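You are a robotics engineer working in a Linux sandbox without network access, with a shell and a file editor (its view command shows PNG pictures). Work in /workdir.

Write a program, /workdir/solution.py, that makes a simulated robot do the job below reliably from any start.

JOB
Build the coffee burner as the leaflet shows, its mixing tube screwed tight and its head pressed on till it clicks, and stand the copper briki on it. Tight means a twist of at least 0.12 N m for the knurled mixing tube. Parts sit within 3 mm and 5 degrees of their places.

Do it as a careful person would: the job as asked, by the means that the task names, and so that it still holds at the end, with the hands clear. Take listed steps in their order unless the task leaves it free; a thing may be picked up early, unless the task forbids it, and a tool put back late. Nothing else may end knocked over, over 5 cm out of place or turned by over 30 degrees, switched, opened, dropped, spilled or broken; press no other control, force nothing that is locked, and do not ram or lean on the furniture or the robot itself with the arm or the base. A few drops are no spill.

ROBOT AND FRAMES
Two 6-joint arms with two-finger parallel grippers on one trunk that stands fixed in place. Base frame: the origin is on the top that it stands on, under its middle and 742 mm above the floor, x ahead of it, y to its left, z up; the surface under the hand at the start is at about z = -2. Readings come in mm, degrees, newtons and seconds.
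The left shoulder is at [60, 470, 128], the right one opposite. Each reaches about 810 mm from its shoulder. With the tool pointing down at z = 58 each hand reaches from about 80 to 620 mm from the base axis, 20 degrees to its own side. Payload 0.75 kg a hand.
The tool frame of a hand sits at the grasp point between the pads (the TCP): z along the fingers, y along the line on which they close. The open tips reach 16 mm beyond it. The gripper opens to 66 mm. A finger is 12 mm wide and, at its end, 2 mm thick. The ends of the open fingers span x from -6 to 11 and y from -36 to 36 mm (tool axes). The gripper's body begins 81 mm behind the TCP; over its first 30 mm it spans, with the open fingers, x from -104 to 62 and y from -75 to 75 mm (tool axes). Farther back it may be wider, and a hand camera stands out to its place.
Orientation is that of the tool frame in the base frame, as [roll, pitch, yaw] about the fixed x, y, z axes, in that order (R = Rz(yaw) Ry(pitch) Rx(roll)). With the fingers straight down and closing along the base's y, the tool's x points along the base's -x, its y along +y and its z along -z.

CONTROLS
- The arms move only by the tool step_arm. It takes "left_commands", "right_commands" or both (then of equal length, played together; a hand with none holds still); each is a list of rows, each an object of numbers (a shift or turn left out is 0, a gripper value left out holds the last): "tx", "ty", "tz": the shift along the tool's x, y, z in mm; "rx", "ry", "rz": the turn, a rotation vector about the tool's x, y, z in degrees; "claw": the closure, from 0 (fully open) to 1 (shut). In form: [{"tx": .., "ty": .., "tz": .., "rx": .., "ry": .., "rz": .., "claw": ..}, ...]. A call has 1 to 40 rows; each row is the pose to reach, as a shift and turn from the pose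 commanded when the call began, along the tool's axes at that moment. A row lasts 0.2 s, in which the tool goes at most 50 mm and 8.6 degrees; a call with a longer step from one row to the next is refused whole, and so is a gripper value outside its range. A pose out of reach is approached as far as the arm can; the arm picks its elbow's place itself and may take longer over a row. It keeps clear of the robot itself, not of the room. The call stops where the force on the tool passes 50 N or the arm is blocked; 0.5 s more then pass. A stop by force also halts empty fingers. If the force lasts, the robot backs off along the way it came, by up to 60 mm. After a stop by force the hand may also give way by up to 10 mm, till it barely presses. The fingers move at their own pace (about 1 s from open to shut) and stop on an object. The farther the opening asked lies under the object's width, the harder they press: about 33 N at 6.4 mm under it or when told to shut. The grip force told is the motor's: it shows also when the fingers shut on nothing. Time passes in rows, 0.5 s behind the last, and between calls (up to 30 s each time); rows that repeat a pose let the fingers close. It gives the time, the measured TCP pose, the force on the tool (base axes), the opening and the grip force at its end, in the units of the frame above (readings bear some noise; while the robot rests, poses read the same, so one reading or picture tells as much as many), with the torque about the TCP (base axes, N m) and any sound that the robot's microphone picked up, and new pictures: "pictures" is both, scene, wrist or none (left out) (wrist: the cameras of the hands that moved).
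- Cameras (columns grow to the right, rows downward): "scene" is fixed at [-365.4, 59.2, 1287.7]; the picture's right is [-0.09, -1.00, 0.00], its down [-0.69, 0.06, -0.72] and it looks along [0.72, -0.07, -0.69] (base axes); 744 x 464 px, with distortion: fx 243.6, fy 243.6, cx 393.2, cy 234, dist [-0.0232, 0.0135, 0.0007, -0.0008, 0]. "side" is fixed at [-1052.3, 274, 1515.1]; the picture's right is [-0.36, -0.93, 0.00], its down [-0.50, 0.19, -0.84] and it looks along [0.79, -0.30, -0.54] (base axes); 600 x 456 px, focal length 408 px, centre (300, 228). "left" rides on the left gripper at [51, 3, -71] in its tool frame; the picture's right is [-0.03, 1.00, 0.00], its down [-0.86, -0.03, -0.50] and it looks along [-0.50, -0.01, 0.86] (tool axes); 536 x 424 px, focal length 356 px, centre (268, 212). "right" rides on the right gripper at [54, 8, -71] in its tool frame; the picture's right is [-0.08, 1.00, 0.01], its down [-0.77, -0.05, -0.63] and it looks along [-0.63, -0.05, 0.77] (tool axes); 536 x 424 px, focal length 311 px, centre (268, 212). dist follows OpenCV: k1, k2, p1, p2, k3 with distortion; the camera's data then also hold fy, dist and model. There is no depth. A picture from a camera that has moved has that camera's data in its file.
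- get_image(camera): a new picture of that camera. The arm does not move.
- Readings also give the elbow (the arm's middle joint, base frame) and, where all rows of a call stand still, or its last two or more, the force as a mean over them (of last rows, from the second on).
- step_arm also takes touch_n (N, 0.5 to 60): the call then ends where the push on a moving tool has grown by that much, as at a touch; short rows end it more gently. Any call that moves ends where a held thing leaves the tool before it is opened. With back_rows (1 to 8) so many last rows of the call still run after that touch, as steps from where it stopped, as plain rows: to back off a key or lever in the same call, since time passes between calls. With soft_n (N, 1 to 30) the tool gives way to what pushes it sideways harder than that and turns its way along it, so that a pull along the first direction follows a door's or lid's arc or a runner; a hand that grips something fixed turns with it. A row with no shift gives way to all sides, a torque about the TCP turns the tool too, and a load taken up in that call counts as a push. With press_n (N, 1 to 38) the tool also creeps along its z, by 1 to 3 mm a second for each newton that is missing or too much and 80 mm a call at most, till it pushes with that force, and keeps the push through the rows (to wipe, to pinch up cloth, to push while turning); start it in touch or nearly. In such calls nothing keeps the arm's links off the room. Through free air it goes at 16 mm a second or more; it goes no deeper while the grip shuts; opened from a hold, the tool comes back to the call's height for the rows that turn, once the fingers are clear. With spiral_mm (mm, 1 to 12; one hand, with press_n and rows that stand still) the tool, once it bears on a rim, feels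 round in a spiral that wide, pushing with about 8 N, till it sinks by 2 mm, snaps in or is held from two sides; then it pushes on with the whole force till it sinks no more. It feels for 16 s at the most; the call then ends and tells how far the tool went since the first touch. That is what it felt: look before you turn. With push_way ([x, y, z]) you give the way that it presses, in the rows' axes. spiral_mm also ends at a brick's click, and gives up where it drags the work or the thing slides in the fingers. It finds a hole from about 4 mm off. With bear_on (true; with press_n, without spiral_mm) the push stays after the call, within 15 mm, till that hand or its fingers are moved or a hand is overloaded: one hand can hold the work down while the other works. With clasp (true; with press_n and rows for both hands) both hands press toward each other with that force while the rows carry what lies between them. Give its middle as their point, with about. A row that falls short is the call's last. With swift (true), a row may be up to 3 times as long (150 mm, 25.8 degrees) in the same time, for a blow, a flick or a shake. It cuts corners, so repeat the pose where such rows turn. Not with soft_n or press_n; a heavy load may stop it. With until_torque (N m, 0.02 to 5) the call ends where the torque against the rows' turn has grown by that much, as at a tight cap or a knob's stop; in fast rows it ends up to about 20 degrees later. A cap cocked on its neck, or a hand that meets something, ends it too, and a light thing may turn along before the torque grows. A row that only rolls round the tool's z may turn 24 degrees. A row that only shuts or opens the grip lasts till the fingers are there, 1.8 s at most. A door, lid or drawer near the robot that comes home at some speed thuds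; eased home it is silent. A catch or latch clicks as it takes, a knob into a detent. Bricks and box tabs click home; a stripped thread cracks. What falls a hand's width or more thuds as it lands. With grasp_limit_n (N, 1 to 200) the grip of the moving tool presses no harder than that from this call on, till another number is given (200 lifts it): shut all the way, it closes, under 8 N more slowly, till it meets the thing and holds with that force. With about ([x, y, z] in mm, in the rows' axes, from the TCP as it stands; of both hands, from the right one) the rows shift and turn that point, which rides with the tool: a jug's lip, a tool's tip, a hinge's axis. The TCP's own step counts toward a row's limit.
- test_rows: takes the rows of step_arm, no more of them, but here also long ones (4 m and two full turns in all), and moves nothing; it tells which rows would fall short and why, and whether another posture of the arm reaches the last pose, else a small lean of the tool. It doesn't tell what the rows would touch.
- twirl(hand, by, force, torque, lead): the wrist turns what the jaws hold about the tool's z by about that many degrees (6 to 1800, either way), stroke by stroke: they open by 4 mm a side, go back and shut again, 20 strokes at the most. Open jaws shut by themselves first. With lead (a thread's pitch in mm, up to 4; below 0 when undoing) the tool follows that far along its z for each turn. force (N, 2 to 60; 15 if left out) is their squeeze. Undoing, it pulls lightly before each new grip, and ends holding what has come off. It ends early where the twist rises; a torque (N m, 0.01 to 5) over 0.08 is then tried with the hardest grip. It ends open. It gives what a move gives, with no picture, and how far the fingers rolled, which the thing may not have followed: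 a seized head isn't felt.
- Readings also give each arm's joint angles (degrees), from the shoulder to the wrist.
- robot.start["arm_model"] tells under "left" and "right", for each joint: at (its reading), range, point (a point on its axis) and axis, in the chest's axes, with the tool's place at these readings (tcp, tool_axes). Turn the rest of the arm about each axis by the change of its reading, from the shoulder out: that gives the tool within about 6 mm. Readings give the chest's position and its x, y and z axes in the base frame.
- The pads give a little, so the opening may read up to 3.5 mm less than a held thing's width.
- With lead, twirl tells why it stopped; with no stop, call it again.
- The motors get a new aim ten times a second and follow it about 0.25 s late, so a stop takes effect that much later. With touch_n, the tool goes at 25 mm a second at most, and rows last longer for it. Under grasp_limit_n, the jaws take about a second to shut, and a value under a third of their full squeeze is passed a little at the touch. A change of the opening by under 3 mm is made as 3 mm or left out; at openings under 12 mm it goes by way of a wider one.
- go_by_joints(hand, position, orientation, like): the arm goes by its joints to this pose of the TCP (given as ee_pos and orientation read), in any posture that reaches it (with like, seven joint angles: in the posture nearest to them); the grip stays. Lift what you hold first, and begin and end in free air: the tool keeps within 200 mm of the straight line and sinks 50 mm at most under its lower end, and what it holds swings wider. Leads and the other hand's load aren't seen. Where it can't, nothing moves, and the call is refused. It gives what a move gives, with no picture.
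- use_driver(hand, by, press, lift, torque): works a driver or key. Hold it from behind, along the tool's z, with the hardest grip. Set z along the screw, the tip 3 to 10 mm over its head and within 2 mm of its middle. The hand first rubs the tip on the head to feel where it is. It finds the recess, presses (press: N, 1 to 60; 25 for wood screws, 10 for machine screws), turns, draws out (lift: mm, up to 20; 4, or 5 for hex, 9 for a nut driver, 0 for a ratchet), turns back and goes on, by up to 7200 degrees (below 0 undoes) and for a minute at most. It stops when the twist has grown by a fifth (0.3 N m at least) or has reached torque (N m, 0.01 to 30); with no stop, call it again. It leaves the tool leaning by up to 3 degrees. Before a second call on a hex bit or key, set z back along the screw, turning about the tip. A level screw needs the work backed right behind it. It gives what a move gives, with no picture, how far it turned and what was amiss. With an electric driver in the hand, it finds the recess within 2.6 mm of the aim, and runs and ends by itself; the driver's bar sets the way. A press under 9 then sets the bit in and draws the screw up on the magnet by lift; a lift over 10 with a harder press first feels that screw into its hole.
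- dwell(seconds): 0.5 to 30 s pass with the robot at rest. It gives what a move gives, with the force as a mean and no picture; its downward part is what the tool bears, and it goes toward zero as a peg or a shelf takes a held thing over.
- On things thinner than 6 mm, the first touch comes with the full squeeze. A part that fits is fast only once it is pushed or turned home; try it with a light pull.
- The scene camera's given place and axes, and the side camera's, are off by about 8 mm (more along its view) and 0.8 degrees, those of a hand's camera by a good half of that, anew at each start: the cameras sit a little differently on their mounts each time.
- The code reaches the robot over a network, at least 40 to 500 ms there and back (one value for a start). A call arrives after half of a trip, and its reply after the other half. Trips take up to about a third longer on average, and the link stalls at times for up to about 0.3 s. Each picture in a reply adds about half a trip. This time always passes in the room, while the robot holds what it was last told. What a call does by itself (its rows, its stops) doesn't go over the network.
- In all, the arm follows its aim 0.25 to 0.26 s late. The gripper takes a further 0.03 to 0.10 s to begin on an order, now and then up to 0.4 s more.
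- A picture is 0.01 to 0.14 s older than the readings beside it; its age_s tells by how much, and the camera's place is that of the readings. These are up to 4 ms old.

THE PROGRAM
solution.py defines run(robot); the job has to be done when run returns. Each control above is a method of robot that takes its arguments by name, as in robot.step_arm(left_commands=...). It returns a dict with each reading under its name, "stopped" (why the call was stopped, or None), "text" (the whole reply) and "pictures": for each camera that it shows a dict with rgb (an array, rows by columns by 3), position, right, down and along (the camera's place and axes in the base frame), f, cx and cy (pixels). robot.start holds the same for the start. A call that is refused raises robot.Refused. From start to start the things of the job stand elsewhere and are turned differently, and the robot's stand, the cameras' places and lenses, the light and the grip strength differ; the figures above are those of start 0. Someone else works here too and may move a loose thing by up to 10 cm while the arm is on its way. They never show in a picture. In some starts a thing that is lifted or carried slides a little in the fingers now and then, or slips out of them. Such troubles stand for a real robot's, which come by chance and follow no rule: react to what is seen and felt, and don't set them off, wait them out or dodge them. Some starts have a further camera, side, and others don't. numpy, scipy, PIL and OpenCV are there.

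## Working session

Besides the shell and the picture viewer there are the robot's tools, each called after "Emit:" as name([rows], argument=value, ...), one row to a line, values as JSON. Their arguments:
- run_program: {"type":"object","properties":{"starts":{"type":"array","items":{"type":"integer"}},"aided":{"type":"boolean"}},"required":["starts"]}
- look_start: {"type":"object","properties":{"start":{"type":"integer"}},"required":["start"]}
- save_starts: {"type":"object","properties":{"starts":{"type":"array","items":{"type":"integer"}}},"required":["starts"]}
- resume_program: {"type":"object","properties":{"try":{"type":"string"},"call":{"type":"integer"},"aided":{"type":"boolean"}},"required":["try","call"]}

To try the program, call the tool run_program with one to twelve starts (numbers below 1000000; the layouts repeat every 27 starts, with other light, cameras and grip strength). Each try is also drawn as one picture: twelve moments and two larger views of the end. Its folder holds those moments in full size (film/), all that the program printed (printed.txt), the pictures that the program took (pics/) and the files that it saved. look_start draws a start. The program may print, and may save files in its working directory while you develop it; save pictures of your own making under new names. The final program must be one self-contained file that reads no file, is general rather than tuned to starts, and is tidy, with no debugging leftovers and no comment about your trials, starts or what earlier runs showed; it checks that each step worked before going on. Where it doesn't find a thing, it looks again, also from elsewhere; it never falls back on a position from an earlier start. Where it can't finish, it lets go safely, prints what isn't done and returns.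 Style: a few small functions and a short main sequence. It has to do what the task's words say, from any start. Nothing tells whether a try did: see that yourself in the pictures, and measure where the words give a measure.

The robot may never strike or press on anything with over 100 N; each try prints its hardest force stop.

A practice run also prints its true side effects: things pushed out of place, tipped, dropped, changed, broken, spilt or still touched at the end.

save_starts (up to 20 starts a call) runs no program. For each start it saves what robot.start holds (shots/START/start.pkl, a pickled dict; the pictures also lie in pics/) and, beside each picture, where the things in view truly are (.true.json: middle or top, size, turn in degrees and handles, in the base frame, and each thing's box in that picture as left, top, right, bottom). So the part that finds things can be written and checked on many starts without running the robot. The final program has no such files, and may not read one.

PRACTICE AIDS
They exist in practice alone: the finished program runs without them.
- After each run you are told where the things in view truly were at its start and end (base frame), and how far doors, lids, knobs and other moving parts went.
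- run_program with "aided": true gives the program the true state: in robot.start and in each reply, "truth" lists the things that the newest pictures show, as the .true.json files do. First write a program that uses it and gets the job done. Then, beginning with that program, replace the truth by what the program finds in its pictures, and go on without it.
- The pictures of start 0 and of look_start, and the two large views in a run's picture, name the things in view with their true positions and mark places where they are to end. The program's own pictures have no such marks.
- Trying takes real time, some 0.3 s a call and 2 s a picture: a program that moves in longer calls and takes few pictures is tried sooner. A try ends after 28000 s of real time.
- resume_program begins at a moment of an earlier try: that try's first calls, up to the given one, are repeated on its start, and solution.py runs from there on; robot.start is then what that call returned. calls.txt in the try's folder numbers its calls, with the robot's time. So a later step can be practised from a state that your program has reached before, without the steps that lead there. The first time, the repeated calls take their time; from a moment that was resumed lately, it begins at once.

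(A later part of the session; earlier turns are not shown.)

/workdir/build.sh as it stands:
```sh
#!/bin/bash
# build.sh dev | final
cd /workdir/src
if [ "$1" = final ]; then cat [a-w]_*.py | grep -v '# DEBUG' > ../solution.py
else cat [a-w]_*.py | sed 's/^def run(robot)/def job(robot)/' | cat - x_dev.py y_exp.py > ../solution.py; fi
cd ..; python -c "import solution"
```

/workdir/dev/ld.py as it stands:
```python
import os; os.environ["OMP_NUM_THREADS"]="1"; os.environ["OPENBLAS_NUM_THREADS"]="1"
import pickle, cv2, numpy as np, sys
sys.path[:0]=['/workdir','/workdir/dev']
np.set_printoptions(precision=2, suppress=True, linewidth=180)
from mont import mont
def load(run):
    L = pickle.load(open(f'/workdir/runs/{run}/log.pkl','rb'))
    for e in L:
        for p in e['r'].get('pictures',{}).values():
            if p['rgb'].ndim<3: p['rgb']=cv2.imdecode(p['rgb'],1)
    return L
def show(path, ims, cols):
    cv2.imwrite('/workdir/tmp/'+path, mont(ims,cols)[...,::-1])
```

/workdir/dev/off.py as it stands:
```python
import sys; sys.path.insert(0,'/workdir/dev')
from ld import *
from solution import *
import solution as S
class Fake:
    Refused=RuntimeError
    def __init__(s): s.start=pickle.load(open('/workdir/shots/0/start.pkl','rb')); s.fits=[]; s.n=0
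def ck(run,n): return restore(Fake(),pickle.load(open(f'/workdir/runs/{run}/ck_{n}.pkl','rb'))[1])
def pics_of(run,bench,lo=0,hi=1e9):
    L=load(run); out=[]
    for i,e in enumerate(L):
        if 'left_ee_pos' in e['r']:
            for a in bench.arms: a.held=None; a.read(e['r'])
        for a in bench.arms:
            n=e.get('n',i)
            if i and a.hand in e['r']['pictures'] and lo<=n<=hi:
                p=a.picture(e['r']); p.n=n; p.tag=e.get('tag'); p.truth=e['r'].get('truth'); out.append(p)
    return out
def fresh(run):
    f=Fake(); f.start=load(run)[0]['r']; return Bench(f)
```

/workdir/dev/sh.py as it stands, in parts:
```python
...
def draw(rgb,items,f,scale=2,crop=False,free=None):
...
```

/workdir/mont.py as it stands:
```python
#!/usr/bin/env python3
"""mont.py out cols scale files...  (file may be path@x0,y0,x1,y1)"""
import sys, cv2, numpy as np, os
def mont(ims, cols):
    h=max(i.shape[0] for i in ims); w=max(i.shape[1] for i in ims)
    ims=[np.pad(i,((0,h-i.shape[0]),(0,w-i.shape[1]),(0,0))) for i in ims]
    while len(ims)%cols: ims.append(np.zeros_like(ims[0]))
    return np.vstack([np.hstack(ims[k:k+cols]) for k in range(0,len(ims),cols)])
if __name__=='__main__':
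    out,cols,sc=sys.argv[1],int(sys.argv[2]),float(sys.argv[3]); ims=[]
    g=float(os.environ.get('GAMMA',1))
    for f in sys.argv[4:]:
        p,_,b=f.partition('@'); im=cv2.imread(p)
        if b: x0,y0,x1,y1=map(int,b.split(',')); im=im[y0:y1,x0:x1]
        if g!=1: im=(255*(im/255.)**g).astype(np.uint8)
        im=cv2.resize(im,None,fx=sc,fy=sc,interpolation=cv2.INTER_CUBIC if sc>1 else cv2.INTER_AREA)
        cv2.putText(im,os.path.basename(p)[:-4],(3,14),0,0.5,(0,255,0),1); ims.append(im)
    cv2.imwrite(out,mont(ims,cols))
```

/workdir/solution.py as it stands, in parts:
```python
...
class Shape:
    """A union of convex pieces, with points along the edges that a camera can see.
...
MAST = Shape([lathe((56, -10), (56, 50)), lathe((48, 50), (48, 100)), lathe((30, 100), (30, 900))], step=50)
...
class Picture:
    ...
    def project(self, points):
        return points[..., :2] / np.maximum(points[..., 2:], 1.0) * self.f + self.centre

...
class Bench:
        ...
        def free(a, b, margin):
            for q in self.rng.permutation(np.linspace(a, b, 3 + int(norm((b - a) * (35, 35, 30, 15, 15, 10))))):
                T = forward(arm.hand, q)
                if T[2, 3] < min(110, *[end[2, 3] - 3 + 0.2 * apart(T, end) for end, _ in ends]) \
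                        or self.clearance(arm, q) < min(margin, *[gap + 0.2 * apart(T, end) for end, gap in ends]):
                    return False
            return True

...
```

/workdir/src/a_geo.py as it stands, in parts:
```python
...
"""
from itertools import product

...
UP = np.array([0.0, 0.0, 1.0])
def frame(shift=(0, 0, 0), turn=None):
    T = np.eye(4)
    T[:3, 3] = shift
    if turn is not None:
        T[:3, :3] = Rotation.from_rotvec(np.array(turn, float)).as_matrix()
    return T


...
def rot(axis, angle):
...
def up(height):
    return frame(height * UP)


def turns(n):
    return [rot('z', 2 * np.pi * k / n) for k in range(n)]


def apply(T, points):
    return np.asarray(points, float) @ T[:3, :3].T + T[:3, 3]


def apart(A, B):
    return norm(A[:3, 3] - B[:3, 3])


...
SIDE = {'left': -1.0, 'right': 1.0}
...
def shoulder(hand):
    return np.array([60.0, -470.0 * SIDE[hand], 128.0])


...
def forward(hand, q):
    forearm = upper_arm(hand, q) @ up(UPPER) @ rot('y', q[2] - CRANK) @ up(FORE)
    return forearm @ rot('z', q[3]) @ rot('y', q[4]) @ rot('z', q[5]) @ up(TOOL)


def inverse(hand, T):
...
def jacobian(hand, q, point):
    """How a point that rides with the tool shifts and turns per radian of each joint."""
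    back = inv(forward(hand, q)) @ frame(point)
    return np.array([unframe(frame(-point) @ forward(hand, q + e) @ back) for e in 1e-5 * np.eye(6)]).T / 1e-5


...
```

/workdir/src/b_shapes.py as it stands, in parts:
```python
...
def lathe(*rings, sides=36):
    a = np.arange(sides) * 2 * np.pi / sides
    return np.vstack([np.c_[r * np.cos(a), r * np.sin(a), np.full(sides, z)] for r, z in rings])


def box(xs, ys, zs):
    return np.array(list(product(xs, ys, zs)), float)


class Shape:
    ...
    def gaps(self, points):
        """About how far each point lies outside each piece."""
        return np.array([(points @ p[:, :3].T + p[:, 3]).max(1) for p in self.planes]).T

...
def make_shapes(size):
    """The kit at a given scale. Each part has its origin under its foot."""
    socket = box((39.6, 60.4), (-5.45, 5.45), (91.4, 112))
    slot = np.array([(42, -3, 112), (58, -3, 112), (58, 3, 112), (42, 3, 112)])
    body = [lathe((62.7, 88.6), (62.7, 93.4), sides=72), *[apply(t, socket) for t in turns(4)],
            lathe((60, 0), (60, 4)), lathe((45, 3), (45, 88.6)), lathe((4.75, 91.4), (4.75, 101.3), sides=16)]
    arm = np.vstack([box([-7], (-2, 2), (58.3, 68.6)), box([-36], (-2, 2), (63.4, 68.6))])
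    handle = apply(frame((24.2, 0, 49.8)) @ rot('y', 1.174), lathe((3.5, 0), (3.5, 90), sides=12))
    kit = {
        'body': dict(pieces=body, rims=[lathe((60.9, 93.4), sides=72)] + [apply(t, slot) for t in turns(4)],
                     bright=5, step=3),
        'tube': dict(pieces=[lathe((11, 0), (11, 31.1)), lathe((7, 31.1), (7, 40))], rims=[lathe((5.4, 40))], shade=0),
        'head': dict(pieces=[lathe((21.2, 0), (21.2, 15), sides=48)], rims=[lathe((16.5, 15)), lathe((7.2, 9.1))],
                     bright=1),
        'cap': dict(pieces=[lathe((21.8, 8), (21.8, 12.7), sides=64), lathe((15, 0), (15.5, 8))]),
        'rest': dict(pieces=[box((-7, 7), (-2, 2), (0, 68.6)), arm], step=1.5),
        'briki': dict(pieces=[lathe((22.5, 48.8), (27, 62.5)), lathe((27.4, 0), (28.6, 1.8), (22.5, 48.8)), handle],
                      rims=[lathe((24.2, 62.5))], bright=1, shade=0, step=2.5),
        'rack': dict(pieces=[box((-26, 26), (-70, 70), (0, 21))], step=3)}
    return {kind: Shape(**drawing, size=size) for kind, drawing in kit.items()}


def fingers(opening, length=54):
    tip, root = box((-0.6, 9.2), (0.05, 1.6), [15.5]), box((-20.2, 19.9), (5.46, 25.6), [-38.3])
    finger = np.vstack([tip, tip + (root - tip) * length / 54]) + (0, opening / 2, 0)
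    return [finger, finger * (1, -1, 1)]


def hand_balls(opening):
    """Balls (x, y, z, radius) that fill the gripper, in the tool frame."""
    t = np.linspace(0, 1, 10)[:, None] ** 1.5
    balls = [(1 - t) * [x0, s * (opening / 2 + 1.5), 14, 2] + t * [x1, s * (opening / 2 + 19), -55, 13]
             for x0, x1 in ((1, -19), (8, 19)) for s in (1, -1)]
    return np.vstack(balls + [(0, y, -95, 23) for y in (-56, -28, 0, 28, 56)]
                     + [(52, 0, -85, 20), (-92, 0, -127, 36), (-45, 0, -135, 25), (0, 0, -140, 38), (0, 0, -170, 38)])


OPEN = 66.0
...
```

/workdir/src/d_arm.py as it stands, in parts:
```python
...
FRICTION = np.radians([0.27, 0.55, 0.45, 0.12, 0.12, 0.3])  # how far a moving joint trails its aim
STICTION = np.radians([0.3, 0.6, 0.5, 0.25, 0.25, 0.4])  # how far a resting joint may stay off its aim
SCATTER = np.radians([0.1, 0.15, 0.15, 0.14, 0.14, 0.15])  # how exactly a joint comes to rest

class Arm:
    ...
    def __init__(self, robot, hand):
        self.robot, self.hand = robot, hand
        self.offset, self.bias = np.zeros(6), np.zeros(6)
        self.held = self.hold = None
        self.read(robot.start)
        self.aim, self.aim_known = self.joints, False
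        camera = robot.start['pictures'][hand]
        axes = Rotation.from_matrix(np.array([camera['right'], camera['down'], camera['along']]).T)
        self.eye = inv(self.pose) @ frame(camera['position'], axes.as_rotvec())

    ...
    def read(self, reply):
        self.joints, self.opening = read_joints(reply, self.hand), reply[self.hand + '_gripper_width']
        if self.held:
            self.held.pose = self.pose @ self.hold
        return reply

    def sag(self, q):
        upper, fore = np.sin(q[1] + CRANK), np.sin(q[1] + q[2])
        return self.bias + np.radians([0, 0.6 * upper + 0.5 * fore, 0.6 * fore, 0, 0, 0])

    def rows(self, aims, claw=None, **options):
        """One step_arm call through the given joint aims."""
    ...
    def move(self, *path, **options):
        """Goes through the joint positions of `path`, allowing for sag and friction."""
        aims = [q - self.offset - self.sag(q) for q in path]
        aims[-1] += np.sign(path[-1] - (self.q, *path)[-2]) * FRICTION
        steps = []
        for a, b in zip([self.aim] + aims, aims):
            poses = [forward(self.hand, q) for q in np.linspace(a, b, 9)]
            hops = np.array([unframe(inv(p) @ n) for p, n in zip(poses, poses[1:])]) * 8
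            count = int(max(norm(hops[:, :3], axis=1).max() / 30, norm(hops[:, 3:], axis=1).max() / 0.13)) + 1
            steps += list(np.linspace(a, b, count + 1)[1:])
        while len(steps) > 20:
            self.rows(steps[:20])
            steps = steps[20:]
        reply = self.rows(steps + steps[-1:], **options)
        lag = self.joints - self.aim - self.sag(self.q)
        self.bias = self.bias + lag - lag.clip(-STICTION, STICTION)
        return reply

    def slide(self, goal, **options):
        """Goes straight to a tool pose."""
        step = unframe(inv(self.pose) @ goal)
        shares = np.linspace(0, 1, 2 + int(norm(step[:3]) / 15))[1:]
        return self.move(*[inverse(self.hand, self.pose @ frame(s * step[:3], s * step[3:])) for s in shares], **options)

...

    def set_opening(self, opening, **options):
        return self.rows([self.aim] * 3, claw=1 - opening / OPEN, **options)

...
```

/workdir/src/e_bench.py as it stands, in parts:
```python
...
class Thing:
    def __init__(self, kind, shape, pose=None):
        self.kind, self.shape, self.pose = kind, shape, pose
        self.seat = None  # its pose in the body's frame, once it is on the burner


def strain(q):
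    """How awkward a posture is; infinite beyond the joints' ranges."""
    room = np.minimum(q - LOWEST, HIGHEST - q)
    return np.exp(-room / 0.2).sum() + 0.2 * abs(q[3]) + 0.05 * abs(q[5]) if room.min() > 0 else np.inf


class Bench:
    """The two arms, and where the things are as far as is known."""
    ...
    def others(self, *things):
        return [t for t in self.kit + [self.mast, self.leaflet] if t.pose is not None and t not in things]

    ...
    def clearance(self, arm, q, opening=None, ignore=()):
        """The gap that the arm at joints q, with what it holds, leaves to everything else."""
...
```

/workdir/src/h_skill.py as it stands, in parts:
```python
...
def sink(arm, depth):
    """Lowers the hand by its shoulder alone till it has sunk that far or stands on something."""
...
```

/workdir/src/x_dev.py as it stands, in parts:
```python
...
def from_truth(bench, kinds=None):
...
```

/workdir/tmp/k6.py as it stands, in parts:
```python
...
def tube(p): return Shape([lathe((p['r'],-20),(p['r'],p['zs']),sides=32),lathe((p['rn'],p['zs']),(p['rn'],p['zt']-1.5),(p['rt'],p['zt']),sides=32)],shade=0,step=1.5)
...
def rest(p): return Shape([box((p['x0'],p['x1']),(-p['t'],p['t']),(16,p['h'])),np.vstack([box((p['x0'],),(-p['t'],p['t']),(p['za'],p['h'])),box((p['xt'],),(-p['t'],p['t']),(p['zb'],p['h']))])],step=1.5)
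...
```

View /workdir/tmp/a.png

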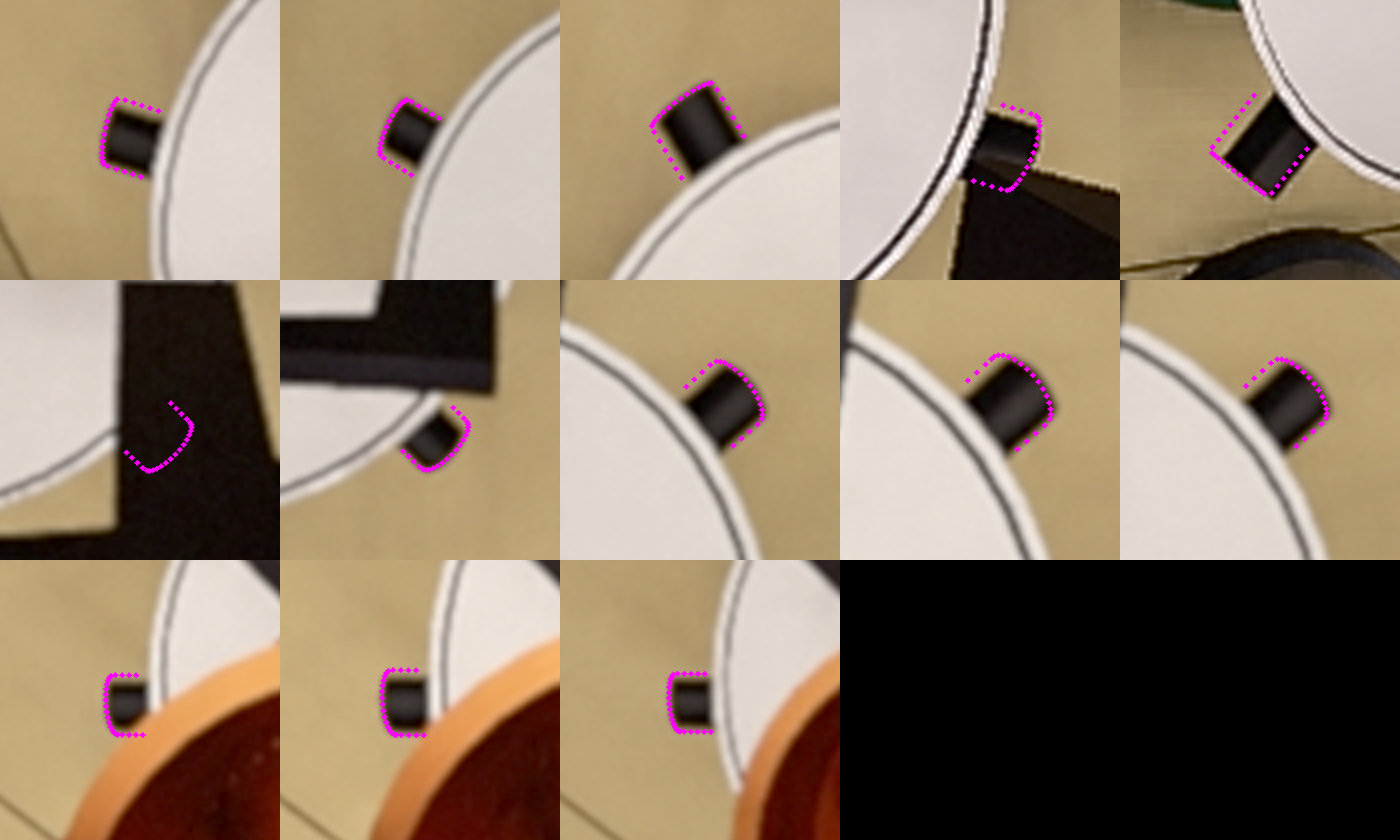

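```bash
cd /workdir && cp -r src src_old_015 && python - <<'E'
import re
def sub(path, a, b, n=1):
    s=open(path).read(); assert a in s, (path,a); open(path,'w').write(s.replace(a,b) if n==0 else s.replace(a,b,n))
sub('src/b_shapes.py', "box((-0.6, 9.2), (0.05, 1.6), [15.5]), box((-20.2, 19.9), (5.46, 25.6), [-38.3])", "box((-1.6, 8.2), (0.05, 1.6), [15.5]), box((-21.2, 18.9), (5.46, 25.6), [-38.3])")
sub('src/b_shapes.py', "for x0, x1 in ((1, -19), (8, 19))", "for x0, x1 in ((0, -20), (7, 18))")
sub('src/b_shapes.py', """    body = [lathe((62.7, 88.6), (62.7, 93.4), sides=72), *[apply(t, socket) for t in turns(4)],
""", """    knob = apply(rot('z', -np.pi / 4) @ up(81.5) @ rot('y', np.pi / 2), lathe((5, 44), (5, 74), sides=12))
    body = [lathe((62.7, 88.6), (62.7, 93.4), sides=72), *[apply(t, socket) for t in turns(4)], knob,
""")
sub('src/d_arm.py', """        aims = [q - self.offset - self.sag(q) for q in path]
        aims[-1] += np.sign(path[-1] - (self.q, *path)[-2]) * FRICTION
""", """        aims = [q - self.offset - self.sag(q) + FRICTION * (1000 * (q - before)).clip(-1, 1)
                for before, q in zip((self.q, *path), path)]
""")
sub('src/d_arm.py', "2 + int(norm(step[:3]) / 15))[1:]", "2 + int(norm(step[:3]) / 6))[1:]")
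sub('src/d_arm.py', """SCATTER = np""", """STIFFNESS = np.array([230, 230, 220, 100, 100, 45]) * 1e3  # N mm per radian
SCATTER = np""")
sub('src/d_arm.py', """        self.held = self.hold = None
""", """        self.held = self.hold = None
        self.clicked = False
""")
sub('src/d_arm.py', """        if self.held:
            self.held.pose""", """        self.clicked |= any(sound in reply.get('heard', '') for sound in ('snap', 'click'))
        if self.held:
            self.held.pose""")
sub('src/d_arm.py', """    def set_opening(""", '''    def sink(self, depth):
        """Lowers the hand by the shoulder alone, so that the other joints stay where they have settled."""
        lever = norm((self.pose[:3, 3] - shoulder(self.hand))[:2])
        aim = self.joints - self.sag(self.q) + (0, depth / lever + FRICTION[1], 0, 0, 0, 0)
        return self.rows([*np.linspace(self.aim, aim, 4)[1:], aim])

    def wiggle(self, tip, middle, radius):
        """Circles the point `tip` round `middle` by the wrist."""
        turn = np.linalg.pinv(jacobian(self.hand, self.q, tip)[:2] * (0, 0, 0, 1, 1, 0))
        aim = np.r_[self.aim[:3], (self.joints - self.sag(self.q))[3:]] + turn @ (middle - tip)[:2]
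        return self.rows([aim + radius * turn @ (np.cos(a), np.sin(a)) for a in 1.4 * np.arange(9)] + [aim] * 2)

    def press(self, force):
        """Bears down on what the hand touches with so many newtons; 0 takes all load off."""
        self.bias = np.zeros(6)
        aim = self.joints - self.sag(self.q) - force * jacobian(self.hand, self.q, self.pose[:3, 3])[2] / STIFFNESS
        return self.rows([*np.linspace(self.aim, aim, 4)[1:], aim])

    def roll(self, angle):
        """Turns the last joint alone. Gives the torque on it."""
        aim = self.aim + (0, 0, 0, 0, 0, angle)
        return self.rows([*np.linspace(self.aim, aim, 2 + int(abs(angle) / 0.14))[1:], aim])[self.hand + '_ft_torque'][2]

    def set_opening(''')
sub('src/e_bench.py', """        self.seat = None  # its pose in the body's frame, once it is on the burner
""", """        self.seat = None  # its pose in the body's frame, once it is on the burner
        self.lost = False
""")
E
cat > src/g_plan.py <<'E'
# ---------------------------------------------------------------- choosing the next move

# Of each part, at size 1: the width between the pads, the point (x, z) between them, how far the finger tips
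# reach past that point, and how deep the part drops into its seat.
WIDTH = dict(tube=22, head=42.4, cap=43.6, rest=42.5, briki=52)
PINCH = dict(tube=(0, 20), head=(0, 8.5), cap=(0, 10.4), rest=(-14.5, 66), briki=(0, 61.5))
PAST = dict(tube=7, head=4.5, cap=4.5, rest=7, briki=11)
ENTRY = dict(tube=6.5, head=7, cap=6, rest=22, briki=0)
ROUND = ('tube', 'head', 'cap')
LEANS = np.radians([0, 12, -12, 25, -25, 41, -41, 49, -49, 70, -70, 90, -90, 110, -110, 130, -130])


def jaw_gap(bench, thing):
    return min(OPEN, WIDTH[thing.kind] * bench.size + 16)


def grasps(bench, thing):
    """The tool poses, in a thing's frame, at which the fingers fit round it."""
    x, z = bench.size * np.array(PINCH[thing.kind])
    balls = hand_balls(jaw_gap(bench, thing))
    for lean, side in product(LEANS, {'rest': turns(4)[1::2], 'briki': turns(16)}.get(thing.kind, turns(1))):
        pad = frame((0, 0, -5) if thing.kind == 'tube' and not lean else (-3.3, 0, PAST[thing.kind] - 15.5))
        grasp = frame((x, 0, z)) @ side @ rot('y', np.pi + lean) @ pad
        if (thing.shape.gaps(apply(grasp, balls[:, :3])).min(1) - balls[:, 3]).min() > 2:
            yield grasp


def stance(bench, arm, grasp, thing, pose, opening):
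    """The cost of bringing a grasp down on a thing at this pose, and the pose, turned to suit if the thing is round."""
    options = []
    for turn in turns(24 if thing.kind in ROUND else 1):
        T = pose @ turn @ grasp
        if T[2, 2] < -0.62 and abs(T[2, 1]) < 0.14:
            qs = [inverse(arm.hand, T), inverse(arm.hand, up(50) @ T)]
            options.append((max(map(strain, qs)) + 2 * np.arccos(min(1, -T[2, 2])) ** 2, pose @ turn, qs))
    best = np.inf, pose
    for cost, pose, qs in sorted(options, key=lambda option: option[0]):
        if cost + 0.3 < best[0]:
            gap = min(bench.clearance(arm, q, opening, [thing]) for q in qs)
            best = min(best, (cost + 3 / gap if gap > 0.5 else np.inf, pose), key=lambda option: option[0])
    return best


def free_spots(bench, thing):
    """Clear places on the table between the arms."""
    spots = box(np.arange(50, 301, 50), np.arange(-300, 301, 50), [bench.table])
    room = np.min([t.shape.gaps(apply(inv(t.pose), spots + z * UP)).min(1)
                   for t in bench.others(thing) for z in (5, 70)], 0)
    return [frame(spot) for spot in spots[room > 50]]


def free_sockets(bench):
    seats = [turn @ frame(bench.size * np.array([50, 0, 89.7])) for turn in turns(4)]
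    return [seat for seat in seats if all(rest.seat is None or apart(rest.seat, seat) > 1 for rest in bench.rests)]


def stopovers(bench, thing):
    """Where a thing may be put down to change the grasp or the arm: (pose, seat on the body or None)."""
    if thing.kind == 'rest':
        return [(bench.body.pose @ seat, seat) for seat in free_sockets(bench)]
    ways = turns(4 if thing is bench.briki else 1)
    if thing is bench.tube:
        ways += [turn @ frame(bench.size * np.array([-20, 0, 11])) @ rot('y', np.pi / 2) for turn in turns(6)]
    return [(spot @ way, None) for spot in free_spots(bench, thing) for way in ways]


def next_move(bench, thing, seat):
    """The first move of the easiest way to bring a thing to its seat: (cost, arm, grasp, start, goal, seat or None)."""
    keys = [(arm, inv(arm.hold)) for arm in bench.arms if arm.held]
    holding = bool(keys)
    keys += product(bench.arms, grasps(bench, thing))

    def survey(pose, opening=jaw_gap(bench, thing)):
        costs, poses = zip(*[stance(bench, *key, thing, pose, opening) for key in keys])
        return np.array(costs), poses

    first, starts = (np.where(np.arange(len(keys)), np.inf, 0), [thing.pose]) if holding else survey(thing.pose)
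    places = [(bench.body.pose @ seat, seat)]
    tables = [survey(places[0][0], WIDTH[thing.kind] * bench.size + 6)]
    if (first + tables[0][0]).min() > 8:
        places += stopovers(bench, thing)
        tables += [survey(pose) for pose, _ in places[1:]]
    costs = np.array([table[0] for table in tables])
    hops = (costs[:, None] + costs).min(2) + 3
    remaining = np.r_[0, np.minimum(hops[0], (hops + hops[0]).min(1))[1:]]
    total = first + costs + remaining[:, None]
    place, key = np.unravel_index(total.argmin(), total.shape)
    return total.min(), *keys[key], starts[key], tables[place][1][key], places[place][1]


E
cat > dev/plantest.py <<'E'
import sys,json,time; sys.path.insert(0,'/workdir/dev')
from off import *
def bench_of(k):
    f=Fake(); b=Bench(f); tr={}
    import glob
    for p in glob.glob(f'/workdir/shots/{k}/pics/*.true.json'):
        for t in json.load(open(p))['things']: tr[t['name']]=t
    f.log=[dict(r=dict(truth=list(tr.values())))]
    if 'burner body' not in tr: return None
    b.size=tr['burner body']['size'][0]/124.; b.table=tr['burner body']['foot_top_z'][0]; b.shapes=make_shapes(b.size)
    for t in b.kit: t.shape=b.shapes[t.kind]
    from_truth(b); return b
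def sim(b,thing,seat):
    out=''
    for i in range(4):
        c,arm,g,st,goal,s=next_move(b,thing,seat)
        if c==np.inf: return out+'FAIL'
        out+='%s%d(%.0f)'%(arm.hand[0],round(np.degrees(np.arccos(-g[2,2]))),c); thing.pose=goal; thing.seat=s
        if s is seat: return out
    return out+'LOOP'
if __name__=='__main__':
  for k in map(int,sys.argv[1:]):
    b=bench_of(k); t0=time.time()
    if not b or any(t.pose is None for t in b.kit): print(k,'incomplete'); continue
    s=b.size; o=[sim(b,b.tube,up(94.8*s))]; b.tube.pose=b.body.pose@up(91.4*s)
    o+=[sim(b,b.head,up(124*s)),sim(b,b.cap,up(133*s)),'|']
    for i in range(4):
        opts=[min((next_move(b,r,seat)[0],j,n) for j,r in enumerate(b.rests) if r.seat is None) for n,seat in enumerate(free_sockets(b))]
        _,j,n=max(opts); o.append(sim(b,b.rests[j],free_sockets(b)[n]))
    o+=['|',sim(b,b.briki,up(158.3*s))]
    print(k,*o,'%.0fs'%(time.time()-t0),flush=True)
E
./build.sh && (timeout 560 python dev/plantest.py $(seq 0 2 26) > tmp/p0.txt 2>&1 & timeout 560 python dev/plantest.py $(seq 1 2 27) > tmp/p1.txt 2>&1; wait; sort -n tmp/p0.txt tmp/p1.txt)
```

```text
0 l49(4) r12(1) r12(1) | r0(2) r0(2) r0(2) r0(2) | r0(1) 2s
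1 l49(4) l0(1) l0(1) | r0(2) r0(2) r0(2) r0(2) | r12(1) 3s
2 l49(4) l0(1) l0(1) | r0(7)l0(2) r12(3) r0(2) r0(2) | r25(1) 3s
3 l90(7)l49(4) l0(1) l0(2) | r0(2) r0(2) r0(2) r0(2) | r12(1) 9s
4 l49(4) l12(1) l0(1) | r25(3) r25(3) r0(2) r0(2) | r25(2) 2s
5 l49(4) l0(1) l12(2) | r0(2) r0(2) r0(2) r0(2) | r12(1) 3s
6 r41(5) l0(1) l12(2) | r12(10)l0(4) r25(6) r12(4) r12(4) | l25(1) 3s
7 l90(7)l49(4) l0(1) l0(1) | r25(10)l0(3) r25(5) r25(5) r25(5) | l0(1) 9s
8 l49(4) r0(1) r12(1) | r0(2) r0(1) r0(1) r0(1) | r0(1) 2s
9 FAIL l0(1) l0(1) | r41(5) r25(4) r12(3) r12(3) | r25(2) 10s
10 r49(4) l0(0) l0(1) | r25(11)l0(3) r25(6) r25(5) r25(7) | l25(2) 3s
11 l49(4) l0(1) l0(1) | r12(3) r12(3) r0(2) r0(2) | r12(1) 2s
12 l49(4) l25(2) r0(1) | r0(2) r0(2) r0(2) r0(2) | r0(1) 2s
13 r49(4) l25(2) l12(2) | r49(6) r25(10)l0(3) r25(9)l0(3) r25(4) | r41(3) 3s
14 l90(7)l49(4) r12(1) l12(2) | r12(3) r12(3) r0(2) r0(2) | r12(2) 7s
15 l49(4) l12(1) l12(2) | r0(2) r0(2) r0(2) r0(2) | r0(1) 2s
16 l49(4) l12(1) l12(2) | r25(8)l0(2) r25(3) r12(3) r12(3) | l25(1) 3s
17 l49(5) l12(1) l0(1) | r25(3) r12(3) r0(2) r0(2) | r25(2) 2s
18 l90(7)l49(4) l0(1) l0(1) | r41(5) r25(3) r12(3) r12(3) | r25(2) 8s
19 r90(7)r49(4) l0(1) l12(2) | r25(4) r12(3) r0(3) FAIL | r25(2) 8s
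20 l49(4) l12(1) l0(1) | r25(9)l0(3) r49(6) r25(4) r25(4) | l12(1) 3s
21 FAIL l0(1) l0(1) | r0(3) r0(2) r0(2) r0(2) | r12(1) 9s
22 l49(4) l0(1) l0(1) | r12(3) r0(2) r0(2) r12(2) | r12(1) 2s
23 l41(4) l12(1) l12(2) | r0(2) r0(2) r0(1) r0(1) | r12(1) 2s
24 l90(8)l49(4) r12(1) l0(1) | r0(8)l0(3) r12(3) r12(3) r25(5) | r12(1) 10s
25 FAIL l0(0) l25(2) | l49(6) r25(9)l0(2) r25(8) FAIL | l12(2) 10s
26 l49(5) l0(1) l12(2) | l12(3) l25(8)l0(2) l25(4) FAIL | r41(3) 3s
27 l49(4) r12(1) r12(1) | r0(2) r0(2) r0(2) r0(2) | r0(1) 2s
```

```bash
cd /workdir && cat > dev/top.py <<'E'
from plantest import *
def top(b,txt=''):
    im=np.full((520,760,3),255,np.uint8)
    P=lambda p:np.c_[380-p[:,1]*.7,420-p[:,0]*.7].astype(np.int32)
    for t in b.others():
        for pc in t.shape.pieces: cv2.polylines(im,[cv2.convexHull(P(apply(t.pose,pc)))],True,(0,0,0),1)
    for h in SIDE:
        c=tuple(map(int,P(shoulder(h)[None])[0])); cv2.circle(im,c,70,(0,0,255)); cv2.circle(im,c,int(.7*560),(0,200,0))
    cv2.putText(im,txt,(5,20),0,.7,(255,0,0),2); return im
if __name__=='__main__': show('a.png',[top(bench_of(int(k)),k) for k in sys.argv[1:]],2)
E
python dev/top.py 9 21 25 19 26 13
```

```text
(no output)
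```

View /workdir/tmp/a.png

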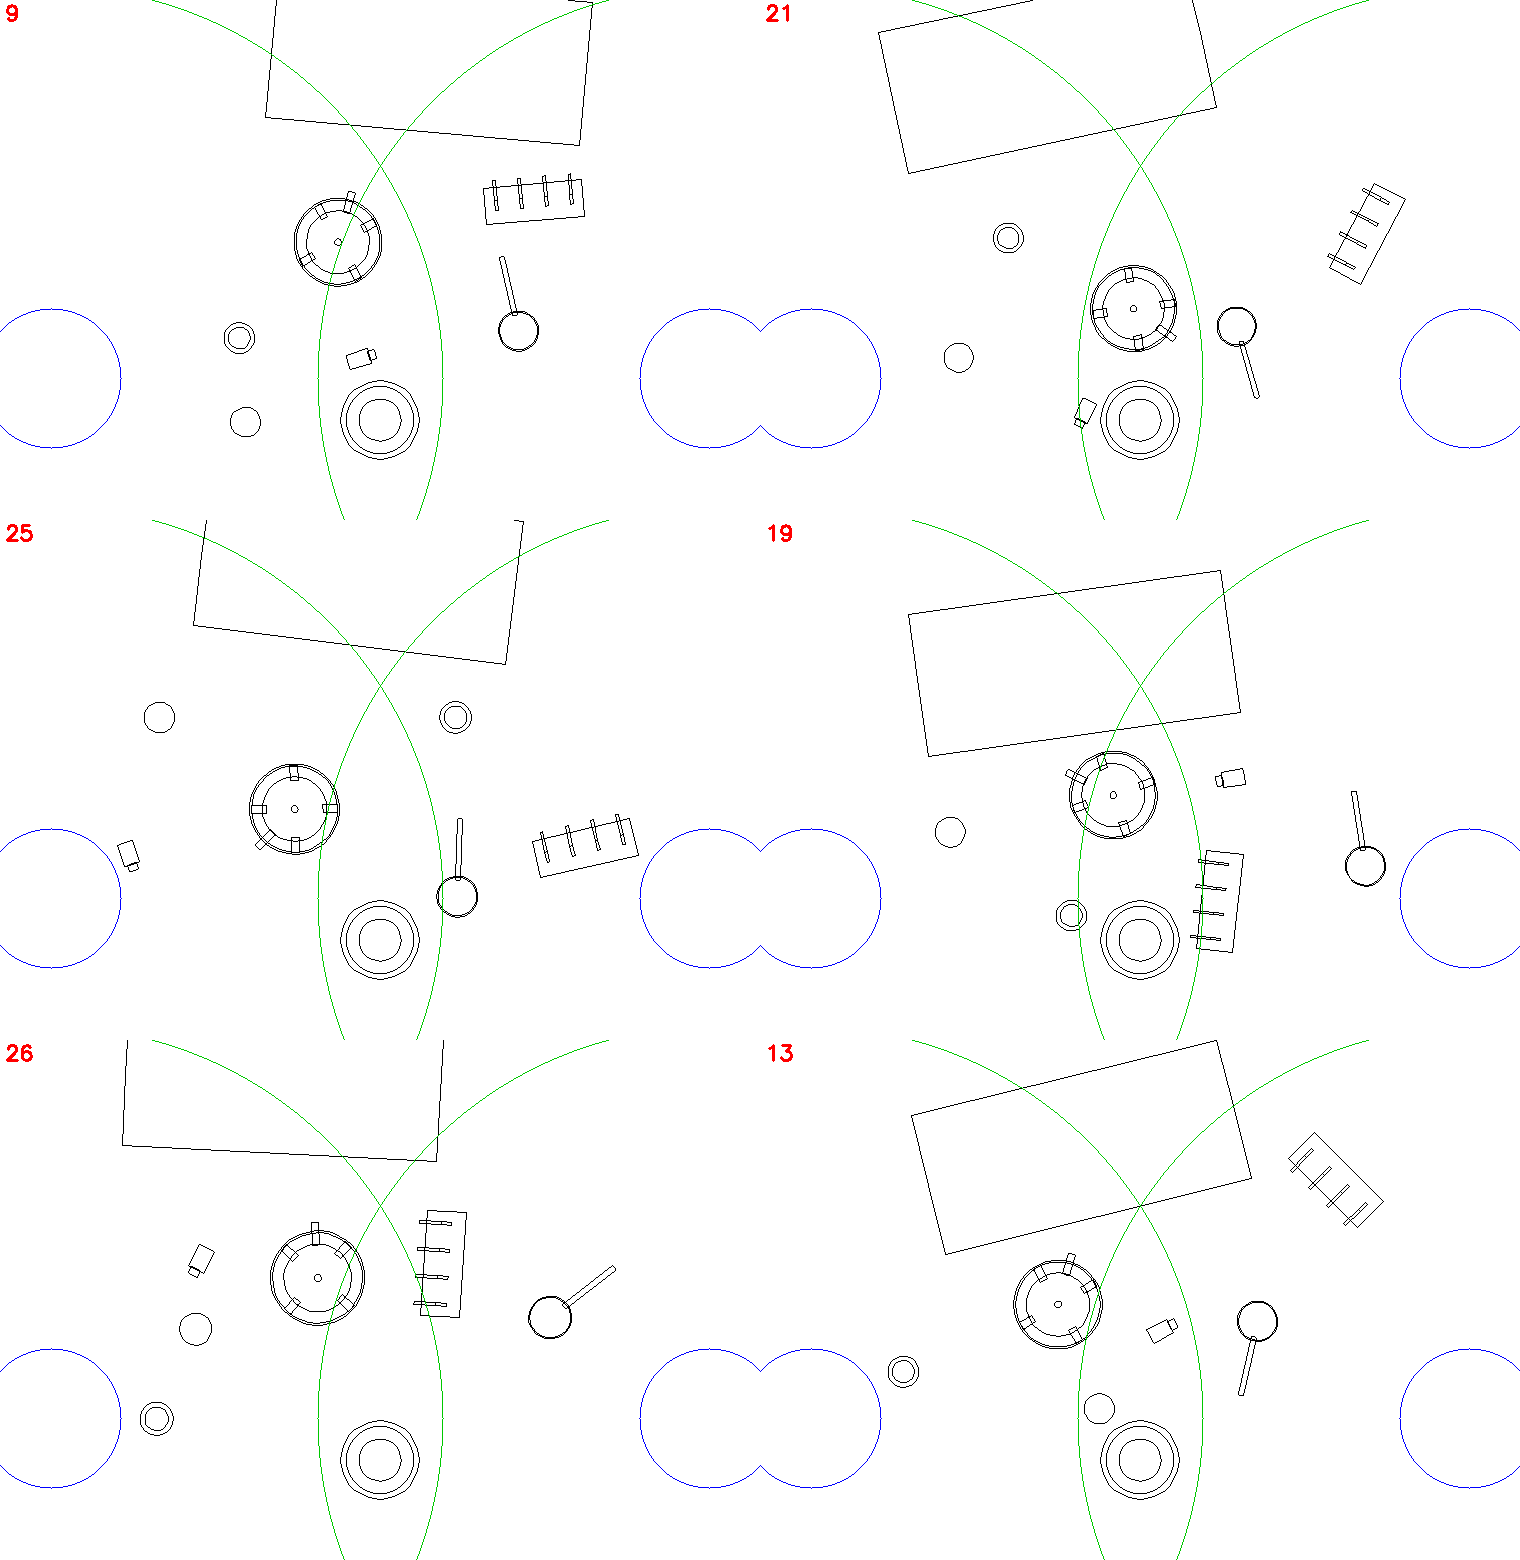

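```bash
cd /workdir && python - <<'E'
def sub(path, a, b, n=1):
    s=open(path).read(); assert a in s, (path,a); open(path,'w').write(s.replace(a,b) if n==0 else s.replace(a,b,n))
sub('src/a_geo.py','from itertools','from collections import namedtuple\nfrom itertools')
E
cat > dev/sub.py <<'E'
def sub(path, a, b, n=1):
    path = path if '/' in path else __import__('glob').glob(f'/workdir/src/{path}_*.py')[0]
    s=open(path).read(); assert a in s, (path,a); open(path,'w').write(s.replace(a,b) if n==0 else s.replace(a,b,n))
E
cat > src/g_plan.py <<'E'
# ---------------------------------------------------------------- choosing the next move

Grasp = namedtuple('Grasp', 'pose width cost')  # pose: the tool in the part's frame
Move = namedtuple('Move', 'cost arm grasp start goal seat')  # seat: the goal in the body's frame, or None

ROUND = ('tube', 'head', 'cap')
LEANS = [0, 12, -12, 25, -25, 41, -41, 49, -49]
# The ways to take each part, at size 1: the width between the pads, the point between them, how far the finger
# tips reach past that point, the sides to take it from, the leans about the closing line, and a cost.
GRIPS = dict(
    tube=[(22, (0, 0, 20), 7, turns(1), LEANS + [70, -70, 90, -90, 110, -110, 130, -130], 0),
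          (40, (0, 0, 20), 7, [rot('x', np.pi / 2), rot('x', -np.pi / 2)], [0], 2)],
    head=[(42.4, (0, 0, 8.5), 4.5, turns(1), LEANS, 0)],
    cap=[(43.6, (0, 0, 10.4), 4.5, turns(1), LEANS, 0)],
    rest=[(42.5, (-14.5, 0, 66), 7, turns(4)[1::2], LEANS, 0), (4, (0, 0, 60), 7, turns(2), LEANS, 2.5)],
    briki=[(52, (0, 0, 61.5), 11, turns(16), LEANS, 0)])


def jaw_gap(grasp):
    return min(OPEN, grasp.width + 16)


def grasps(bench, thing):
    for width, point, past, sides, leans, cost in GRIPS[thing.kind]:
        for side, lean in product(sides, np.radians(leans)):
            pose = frame(bench.size * np.array(point)) @ side @ rot('y', np.pi + lean) @ frame((-3.3, 0, past - 15.5))
            grasp = Grasp(pose, width * bench.size, cost)
            balls = hand_balls(jaw_gap(grasp))
            if (thing.shape.gaps(apply(pose, balls[:, :3])).min(1) - balls[:, 3]).min() > 2:
                yield grasp


def stance(bench, arm, grasp, thing, pose, opening):
    """The cost of bringing a grasp down on a thing at this pose, and the pose, turned to suit if the thing is round."""
    options = []
    for turn in turns(24 if thing.kind in ROUND else 1):
        T = pose @ turn @ grasp.pose
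        if T[2, 2] < -0.62 and abs(T[2, 1]) < 0.14:
            qs = [inverse(arm.hand, T), inverse(arm.hand, up(50) @ T)]
            options.append((max(map(strain, qs)) + 2 * np.arccos(min(1, -T[2, 2])) ** 2, pose @ turn, qs))
    best = np.inf, pose
    for cost, pose, qs in sorted(options, key=lambda option: option[0]):
        if cost + 0.3 < best[0]:
            gap = min(bench.clearance(arm, q, opening, [thing]) for q in qs)
            best = min(best, (cost + 3 / gap if gap > 0.5 else np.inf, pose), key=lambda option: option[0])
    return best[0] + grasp.cost / 2, best[1]


def free_spots(bench, thing):
    """Clear places on the table between the arms."""
    spots = box(np.arange(50, 301, 50), np.arange(-300, 301, 50), [bench.table])
    room = np.min([t.shape.gaps(apply(inv(t.pose), spots + z * UP)).min(1)
                   for t in bench.others(thing) for z in (5, 70)], 0)
    return [frame(spot) for spot in spots[room > 50]]


def free_sockets(bench):
    seats = [turn @ frame(bench.size * np.array([50, 0, 89.7])) for turn in turns(4)]
    return [seat for seat in seats if all(rest.seat is None or apart(rest.seat, seat) > 1 for rest in bench.rests)]


def stopovers(bench, thing):
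    """Where a thing may be put down to change the grasp or the arm: (pose, seat on the body or None)."""
    if thing.kind == 'rest':
        return [(bench.body.pose @ seat, seat) for seat in free_sockets(bench)]
    ways = turns(4 if thing is bench.briki else 1)
    if thing is bench.tube:
        ways += [turn @ frame(bench.size * np.array([-20, 0, 11])) @ rot('y', np.pi / 2) for turn in turns(6)]
    return [(spot @ way, None) for spot in free_spots(bench, thing) for way in ways]


def next_move(bench, thing, seat):
    """The first move of the easiest way to bring a thing to its seat, by two stopovers at most."""
    keys = [(arm, Grasp(inv(arm.hold), arm.opening, 0)) for arm in bench.arms if arm.held]
    holding = bool(keys)
    keys += product(bench.arms, grasps(bench, thing))

    def weigh(pose, spare=0):
        costs, poses = zip(*[stance(bench, arm, grasp, thing, pose, jaw_gap(grasp) - spare) for arm, grasp in keys])
        return np.array(costs), poses

    first, starts = (np.where(np.arange(len(keys)), np.inf, 0), [thing.pose]) if holding else weigh(thing.pose)
    places, tables = [(bench.body.pose @ seat, seat)], [weigh(bench.body.pose @ seat, 8)]
    if (first + tables[0][0]).min() > 8:
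        places += stopovers(bench, thing)
        tables += [weigh(pose) for pose, _ in places[1:]]
    costs = np.array([table[0] for table in tables])
    hops = (costs[:, None] + costs).min(2) + 3
    remaining = np.r_[0, np.minimum(hops[0], (hops + hops[0]).min(1))[1:]]
    total = first + costs + remaining[:, None]
    place, key = np.unravel_index(total.argmin(), total.shape)
    return Move(total.min(), *keys[key], starts[key], tables[place][1][key], places[place][1])


def next_rest(bench):
    """The hardest free socket, while the others can still serve as stopovers, and the rest that suits it best."""
    rests, sockets = [rest for rest in bench.rests if rest.seat is None], free_sockets(bench)
    costs = np.array([[next_move(bench, rest, seat).cost for rest in rests] for seat in sockets])
    hardest = np.where(np.isfinite(costs), costs, 0).max(1).argmax()
    return rests[costs[hardest].argmin()], sockets[hardest]


def roll_range(bench, arm, tool):
    """The longest free run of the last joint's angles with the hand at this place."""
    q, runs = inverse(arm.hand, tool), [[]]
    for q[5] in np.radians(np.arange(-150, 151, 10)):
        above = inverse(arm.hand, up(35) @ forward(arm.hand, q))
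        if all(strain(p) < np.inf and bench.clearance(arm, p, 36, [bench.tube]) > 4 for p in (q, above)):
            runs[-1].append(q[5])
        else:
            runs.append([])
    return max(runs, key=len)


E
python - <<'E'
import sys; sys.path.insert(0,'dev'); from sub import sub
sub('dev/plantest.py',"round(np.degrees(np.arccos(-g[2,2]))),c)","round(np.degrees(np.arccos(-g.pose[2,2]))),c)+'*'*(g.cost>0)")
sub('dev/plantest.py',"""        opts=[min((next_move(b,r,seat)[0],j,n) for j,r in enumerate(b.rests) if r.seat is None) for n,seat in enumerate(free_sockets(b))]
        _,j,n=max(opts); o.append(sim(b,b.rests[j],free_sockets(b)[n]))""","        o.append(sim(b,*next_rest(b)))")
sub('dev/plantest.py',"    o+=[sim(b,b.head","    o.append([len(roll_range(b,a,b.body.pose@up(116*s)@rot('y',np.pi))) for a in b.arms])\n    o+=[sim(b,b.head")
E
./build.sh && (timeout 560 python dev/plantest.py $(seq 0 2 38) > tmp/p0.txt 2>&1 & timeout 560 python dev/plantest.py $(seq 1 2 39) > tmp/p1.txt 2>&1; wait; sort -n tmp/p0.txt tmp/p1.txt)
```

```text
0 l49(4) [0, 31] r12(1) r12(1) | r0(2) r0(2) r0(2) r0(2) | r0(1) 3s
1 l49(4) [23, 23] l0(1) l0(1) | r0(2) r0(2) r0(2) r0(2) | r12(1) 4s
2 l49(4) [31, 31] l0(1) l0(1) | l12(5)* r12(3) r0(2) r0(2) | r25(1) 4s
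3 l90(7)l49(4) [31, 31] l0(1) l0(1) | r0(2) r0(2) r0(2) r0(2) | r12(1) 11s
4 l49(4) [31, 31] l12(1) l0(1) | r25(3) r25(3) r0(2) r0(2) | r25(2) 4s
5 l49(4) [31, 31] l0(1) l12(2) | r0(2) r0(2) r0(2) r0(2) | r12(1) 4s
6 r41(5) [31, 0] l0(1) l12(2) | r41(7)* r25(6) r12(4)* r12(4) | l25(1) 4s
7 l90(7)l49(4) [31, 0] l0(1) l0(1) | r41(7)* l25(4)* r25(4) r12(4)* | l0(1) 12s
8 l49(4) [0, 31] r0(1) r12(1) | r0(2) r0(1) r0(1) r0(1) | r0(1) 3s
9 FAIL [31, 0] l0(1) l0(1) | r41(5) r25(4) r12(3) r12(3) | r25(2) 13s
10 r49(4) [31, 0] l0(0) l0(1) | r41(7)* r25(6) r25(5) r12(4)* | l25(2) 4s
11 l49(4) [31, 31] l0(1) l0(1) | r12(3) r12(3) r0(2) r0(2) | r12(1) 4s
12 l49(4) [0, 31] l25(2) r0(1) | r0(2) r0(2) r0(2) r0(2) | r0(1) 3s
13 r49(4) [31, 0] l25(2) l12(1) | r41(6) r49(6) r25(5)* r25(4) | r41(3) 4s
14 l90(7)l49(4) [31, 31] r12(1) l12(1) | r12(3) r12(3) r0(2) r0(2) | r12(2) 9s
15 l49(4) [0, 31] l12(1) l12(2) | r0(2) r0(2) r0(2) r0(2) | r0(1) 4s
16 l49(4) [31, 0] l12(1) l12(1) | r25(5)* r25(3) r12(3) r12(2) | l25(1) 4s
17 l49(5) [31, 31] l12(1) l0(1) | r25(3) r12(3) r0(2) r0(2) | r25(2) 4s
18 l90(7)l49(4) [31, 31] l0(1) l0(1) | r25(5)* r25(3) r12(3) r12(3) | r25(2) 10s
19 r90(7)r49(4) [31, 31] l0(1) l12(2) | r25(4) r12(3) r12(3) r12(4)* | r25(2) 10s
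20 l49(3) [31, 0] l12(1) l0(1) | r41(7)* r49(6) r25(4) r25(4) | l12(1) 4s
21 l90(11)*l49(4) [24, 25] l0(1) l0(1) | r0(3) r0(2) r0(2) r0(2) | r12(1) 12s
22 l49(4) [31, 31] l0(1) l0(1) | r12(3) r0(1) r0(2) r12(2) | r12(1) 4s
23 l41(4) [31, 31] l12(1) l12(2) | r0(2) r0(2) r0(1) r0(1) | r12(1) 4s
24 l90(8)l49(4) [22, 25] r12(1) l0(1) | r0(3) r12(5)* r0(3) r0(4)* | r12(1) 13s
25 l90(11)*l49(4) [31, 0] l0(0) l25(2) | r25(4) r41(7)* r25(4) r12(4)* | l12(2) 12s
26 l49(5) [31, 0] l0(1) l12(1) | l12(3) l25(3) l25(4) r25(3) | r41(3) 4s
27 l49(4) [0, 31] r12(1) r12(1) | r0(2) r0(2) r0(2) r0(2) | r0(1) 3s
28 l49(4) [23, 23] l0(1) l0(1) | r0(2) r0(2) r0(2) r0(2) | r12(1) 5s
29 l49(4) [31, 31] l0(1) l0(1) | l12(5)* r12(3) r0(2) r0(2) | r25(1) 4s
30 l90(7)l49(4) [31, 31] l0(1) l0(1) | r0(2) r0(2) r0(2) r0(2) | r12(1) 12s
31 l49(4) [31, 31] l12(1) l0(1) | r25(3) r25(3) r0(2) r0(2) | r25(2) 4s
32 l49(4) [31, 31] l0(1) l12(2) | r0(2) r0(2) r0(2) r0(2) | r12(1) 4s
33 r41(5) [31, 0] l0(1) l12(2) | r41(7)* r25(6) r12(4)* r12(4) | l25(1) 4s
34 l90(7)l49(4) [31, 0] l0(1) l0(1) | r41(7)* l25(4)* r25(4) r12(4)* | l0(1) 12s
35 l49(4) [0, 31] r0(1) r12(1) | r0(2) r0(1) r0(1) r0(1) | r0(1) 3s
36 FAIL [31, 0] l0(1) l0(1) | r41(5) r25(4) r12(3) r12(3) | r25(2) 13s
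37 r49(4) [31, 0] l0(0) l0(1) | r41(7)* r25(5) r25(5) r12(4)* | l25(2) 4s
38 l49(4) [31, 31] l0(1) l0(1) | r12(3) r12(3) r0(2) r0(2) | r12(1) 4s
39 l49(4) [0, 31] l25(2) r0(1) | r0(2) r0(2) r0(2) r0(2) | r0(1) 3s
```

```bash
cd /workdir && python - <<'E'
import sys; sys.path.insert(0,'dev')
from ld import *
import solution as S
from sh import draw
ims=[]
M=S.Shape(S.MAST.pieces,step=5,shade=0)
for run in ('007_start3','009_start3','014_start3','015_start3'):
    L={e['n']:e for e in load(run)}; F=pickle.load(open(f'runs/{run}/fits.pkl','rb')); seen={}
    for f in F: seen[f['n']]=f
    for n,f in seen.items():
        if f['size']==1: continue
        p=list(L[n]['r']['pictures'].values())[0]; T=S.inv(f['cam'])
        u=S.apply(T,(0,0,50)); u=(u[:2]/u[2]*p['f']+[267.5,211.5]).astype(int)
        if u.min()<10 or u[0]>525 or u[1]>410: continue
        ims.append(draw(p['rgb'],[(M,T,[])],p['f'],scale=1))
from off import *
b=fresh('007_start3'); st=ck('009_start3',146)
for a,c in zip(b.arms,st.arms): a.offset,a.eye=c.offset,c.eye
for p in pics_of('007_start3',b):
        T=S.inv(p.pose)
        u=S.apply(T,(0,0,50)); u=p.project(u).astype(int)
        if u.min()<10 or u[0]>525 or u[1]>410 or not p.free[u[1],u[0]]: continue
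        im=draw(p.rgb,[(M,T,[])],p.f,scale=2); im=np.pad(im,((200,200),(200,200),(0,0))); ims.insert(0,im[u[1]*2:u[1]*2+420,u[0]*2:u[0]*2+400])
print(len(ims)); show('a.png',ims[:12],3)
E
```

```text
22
```

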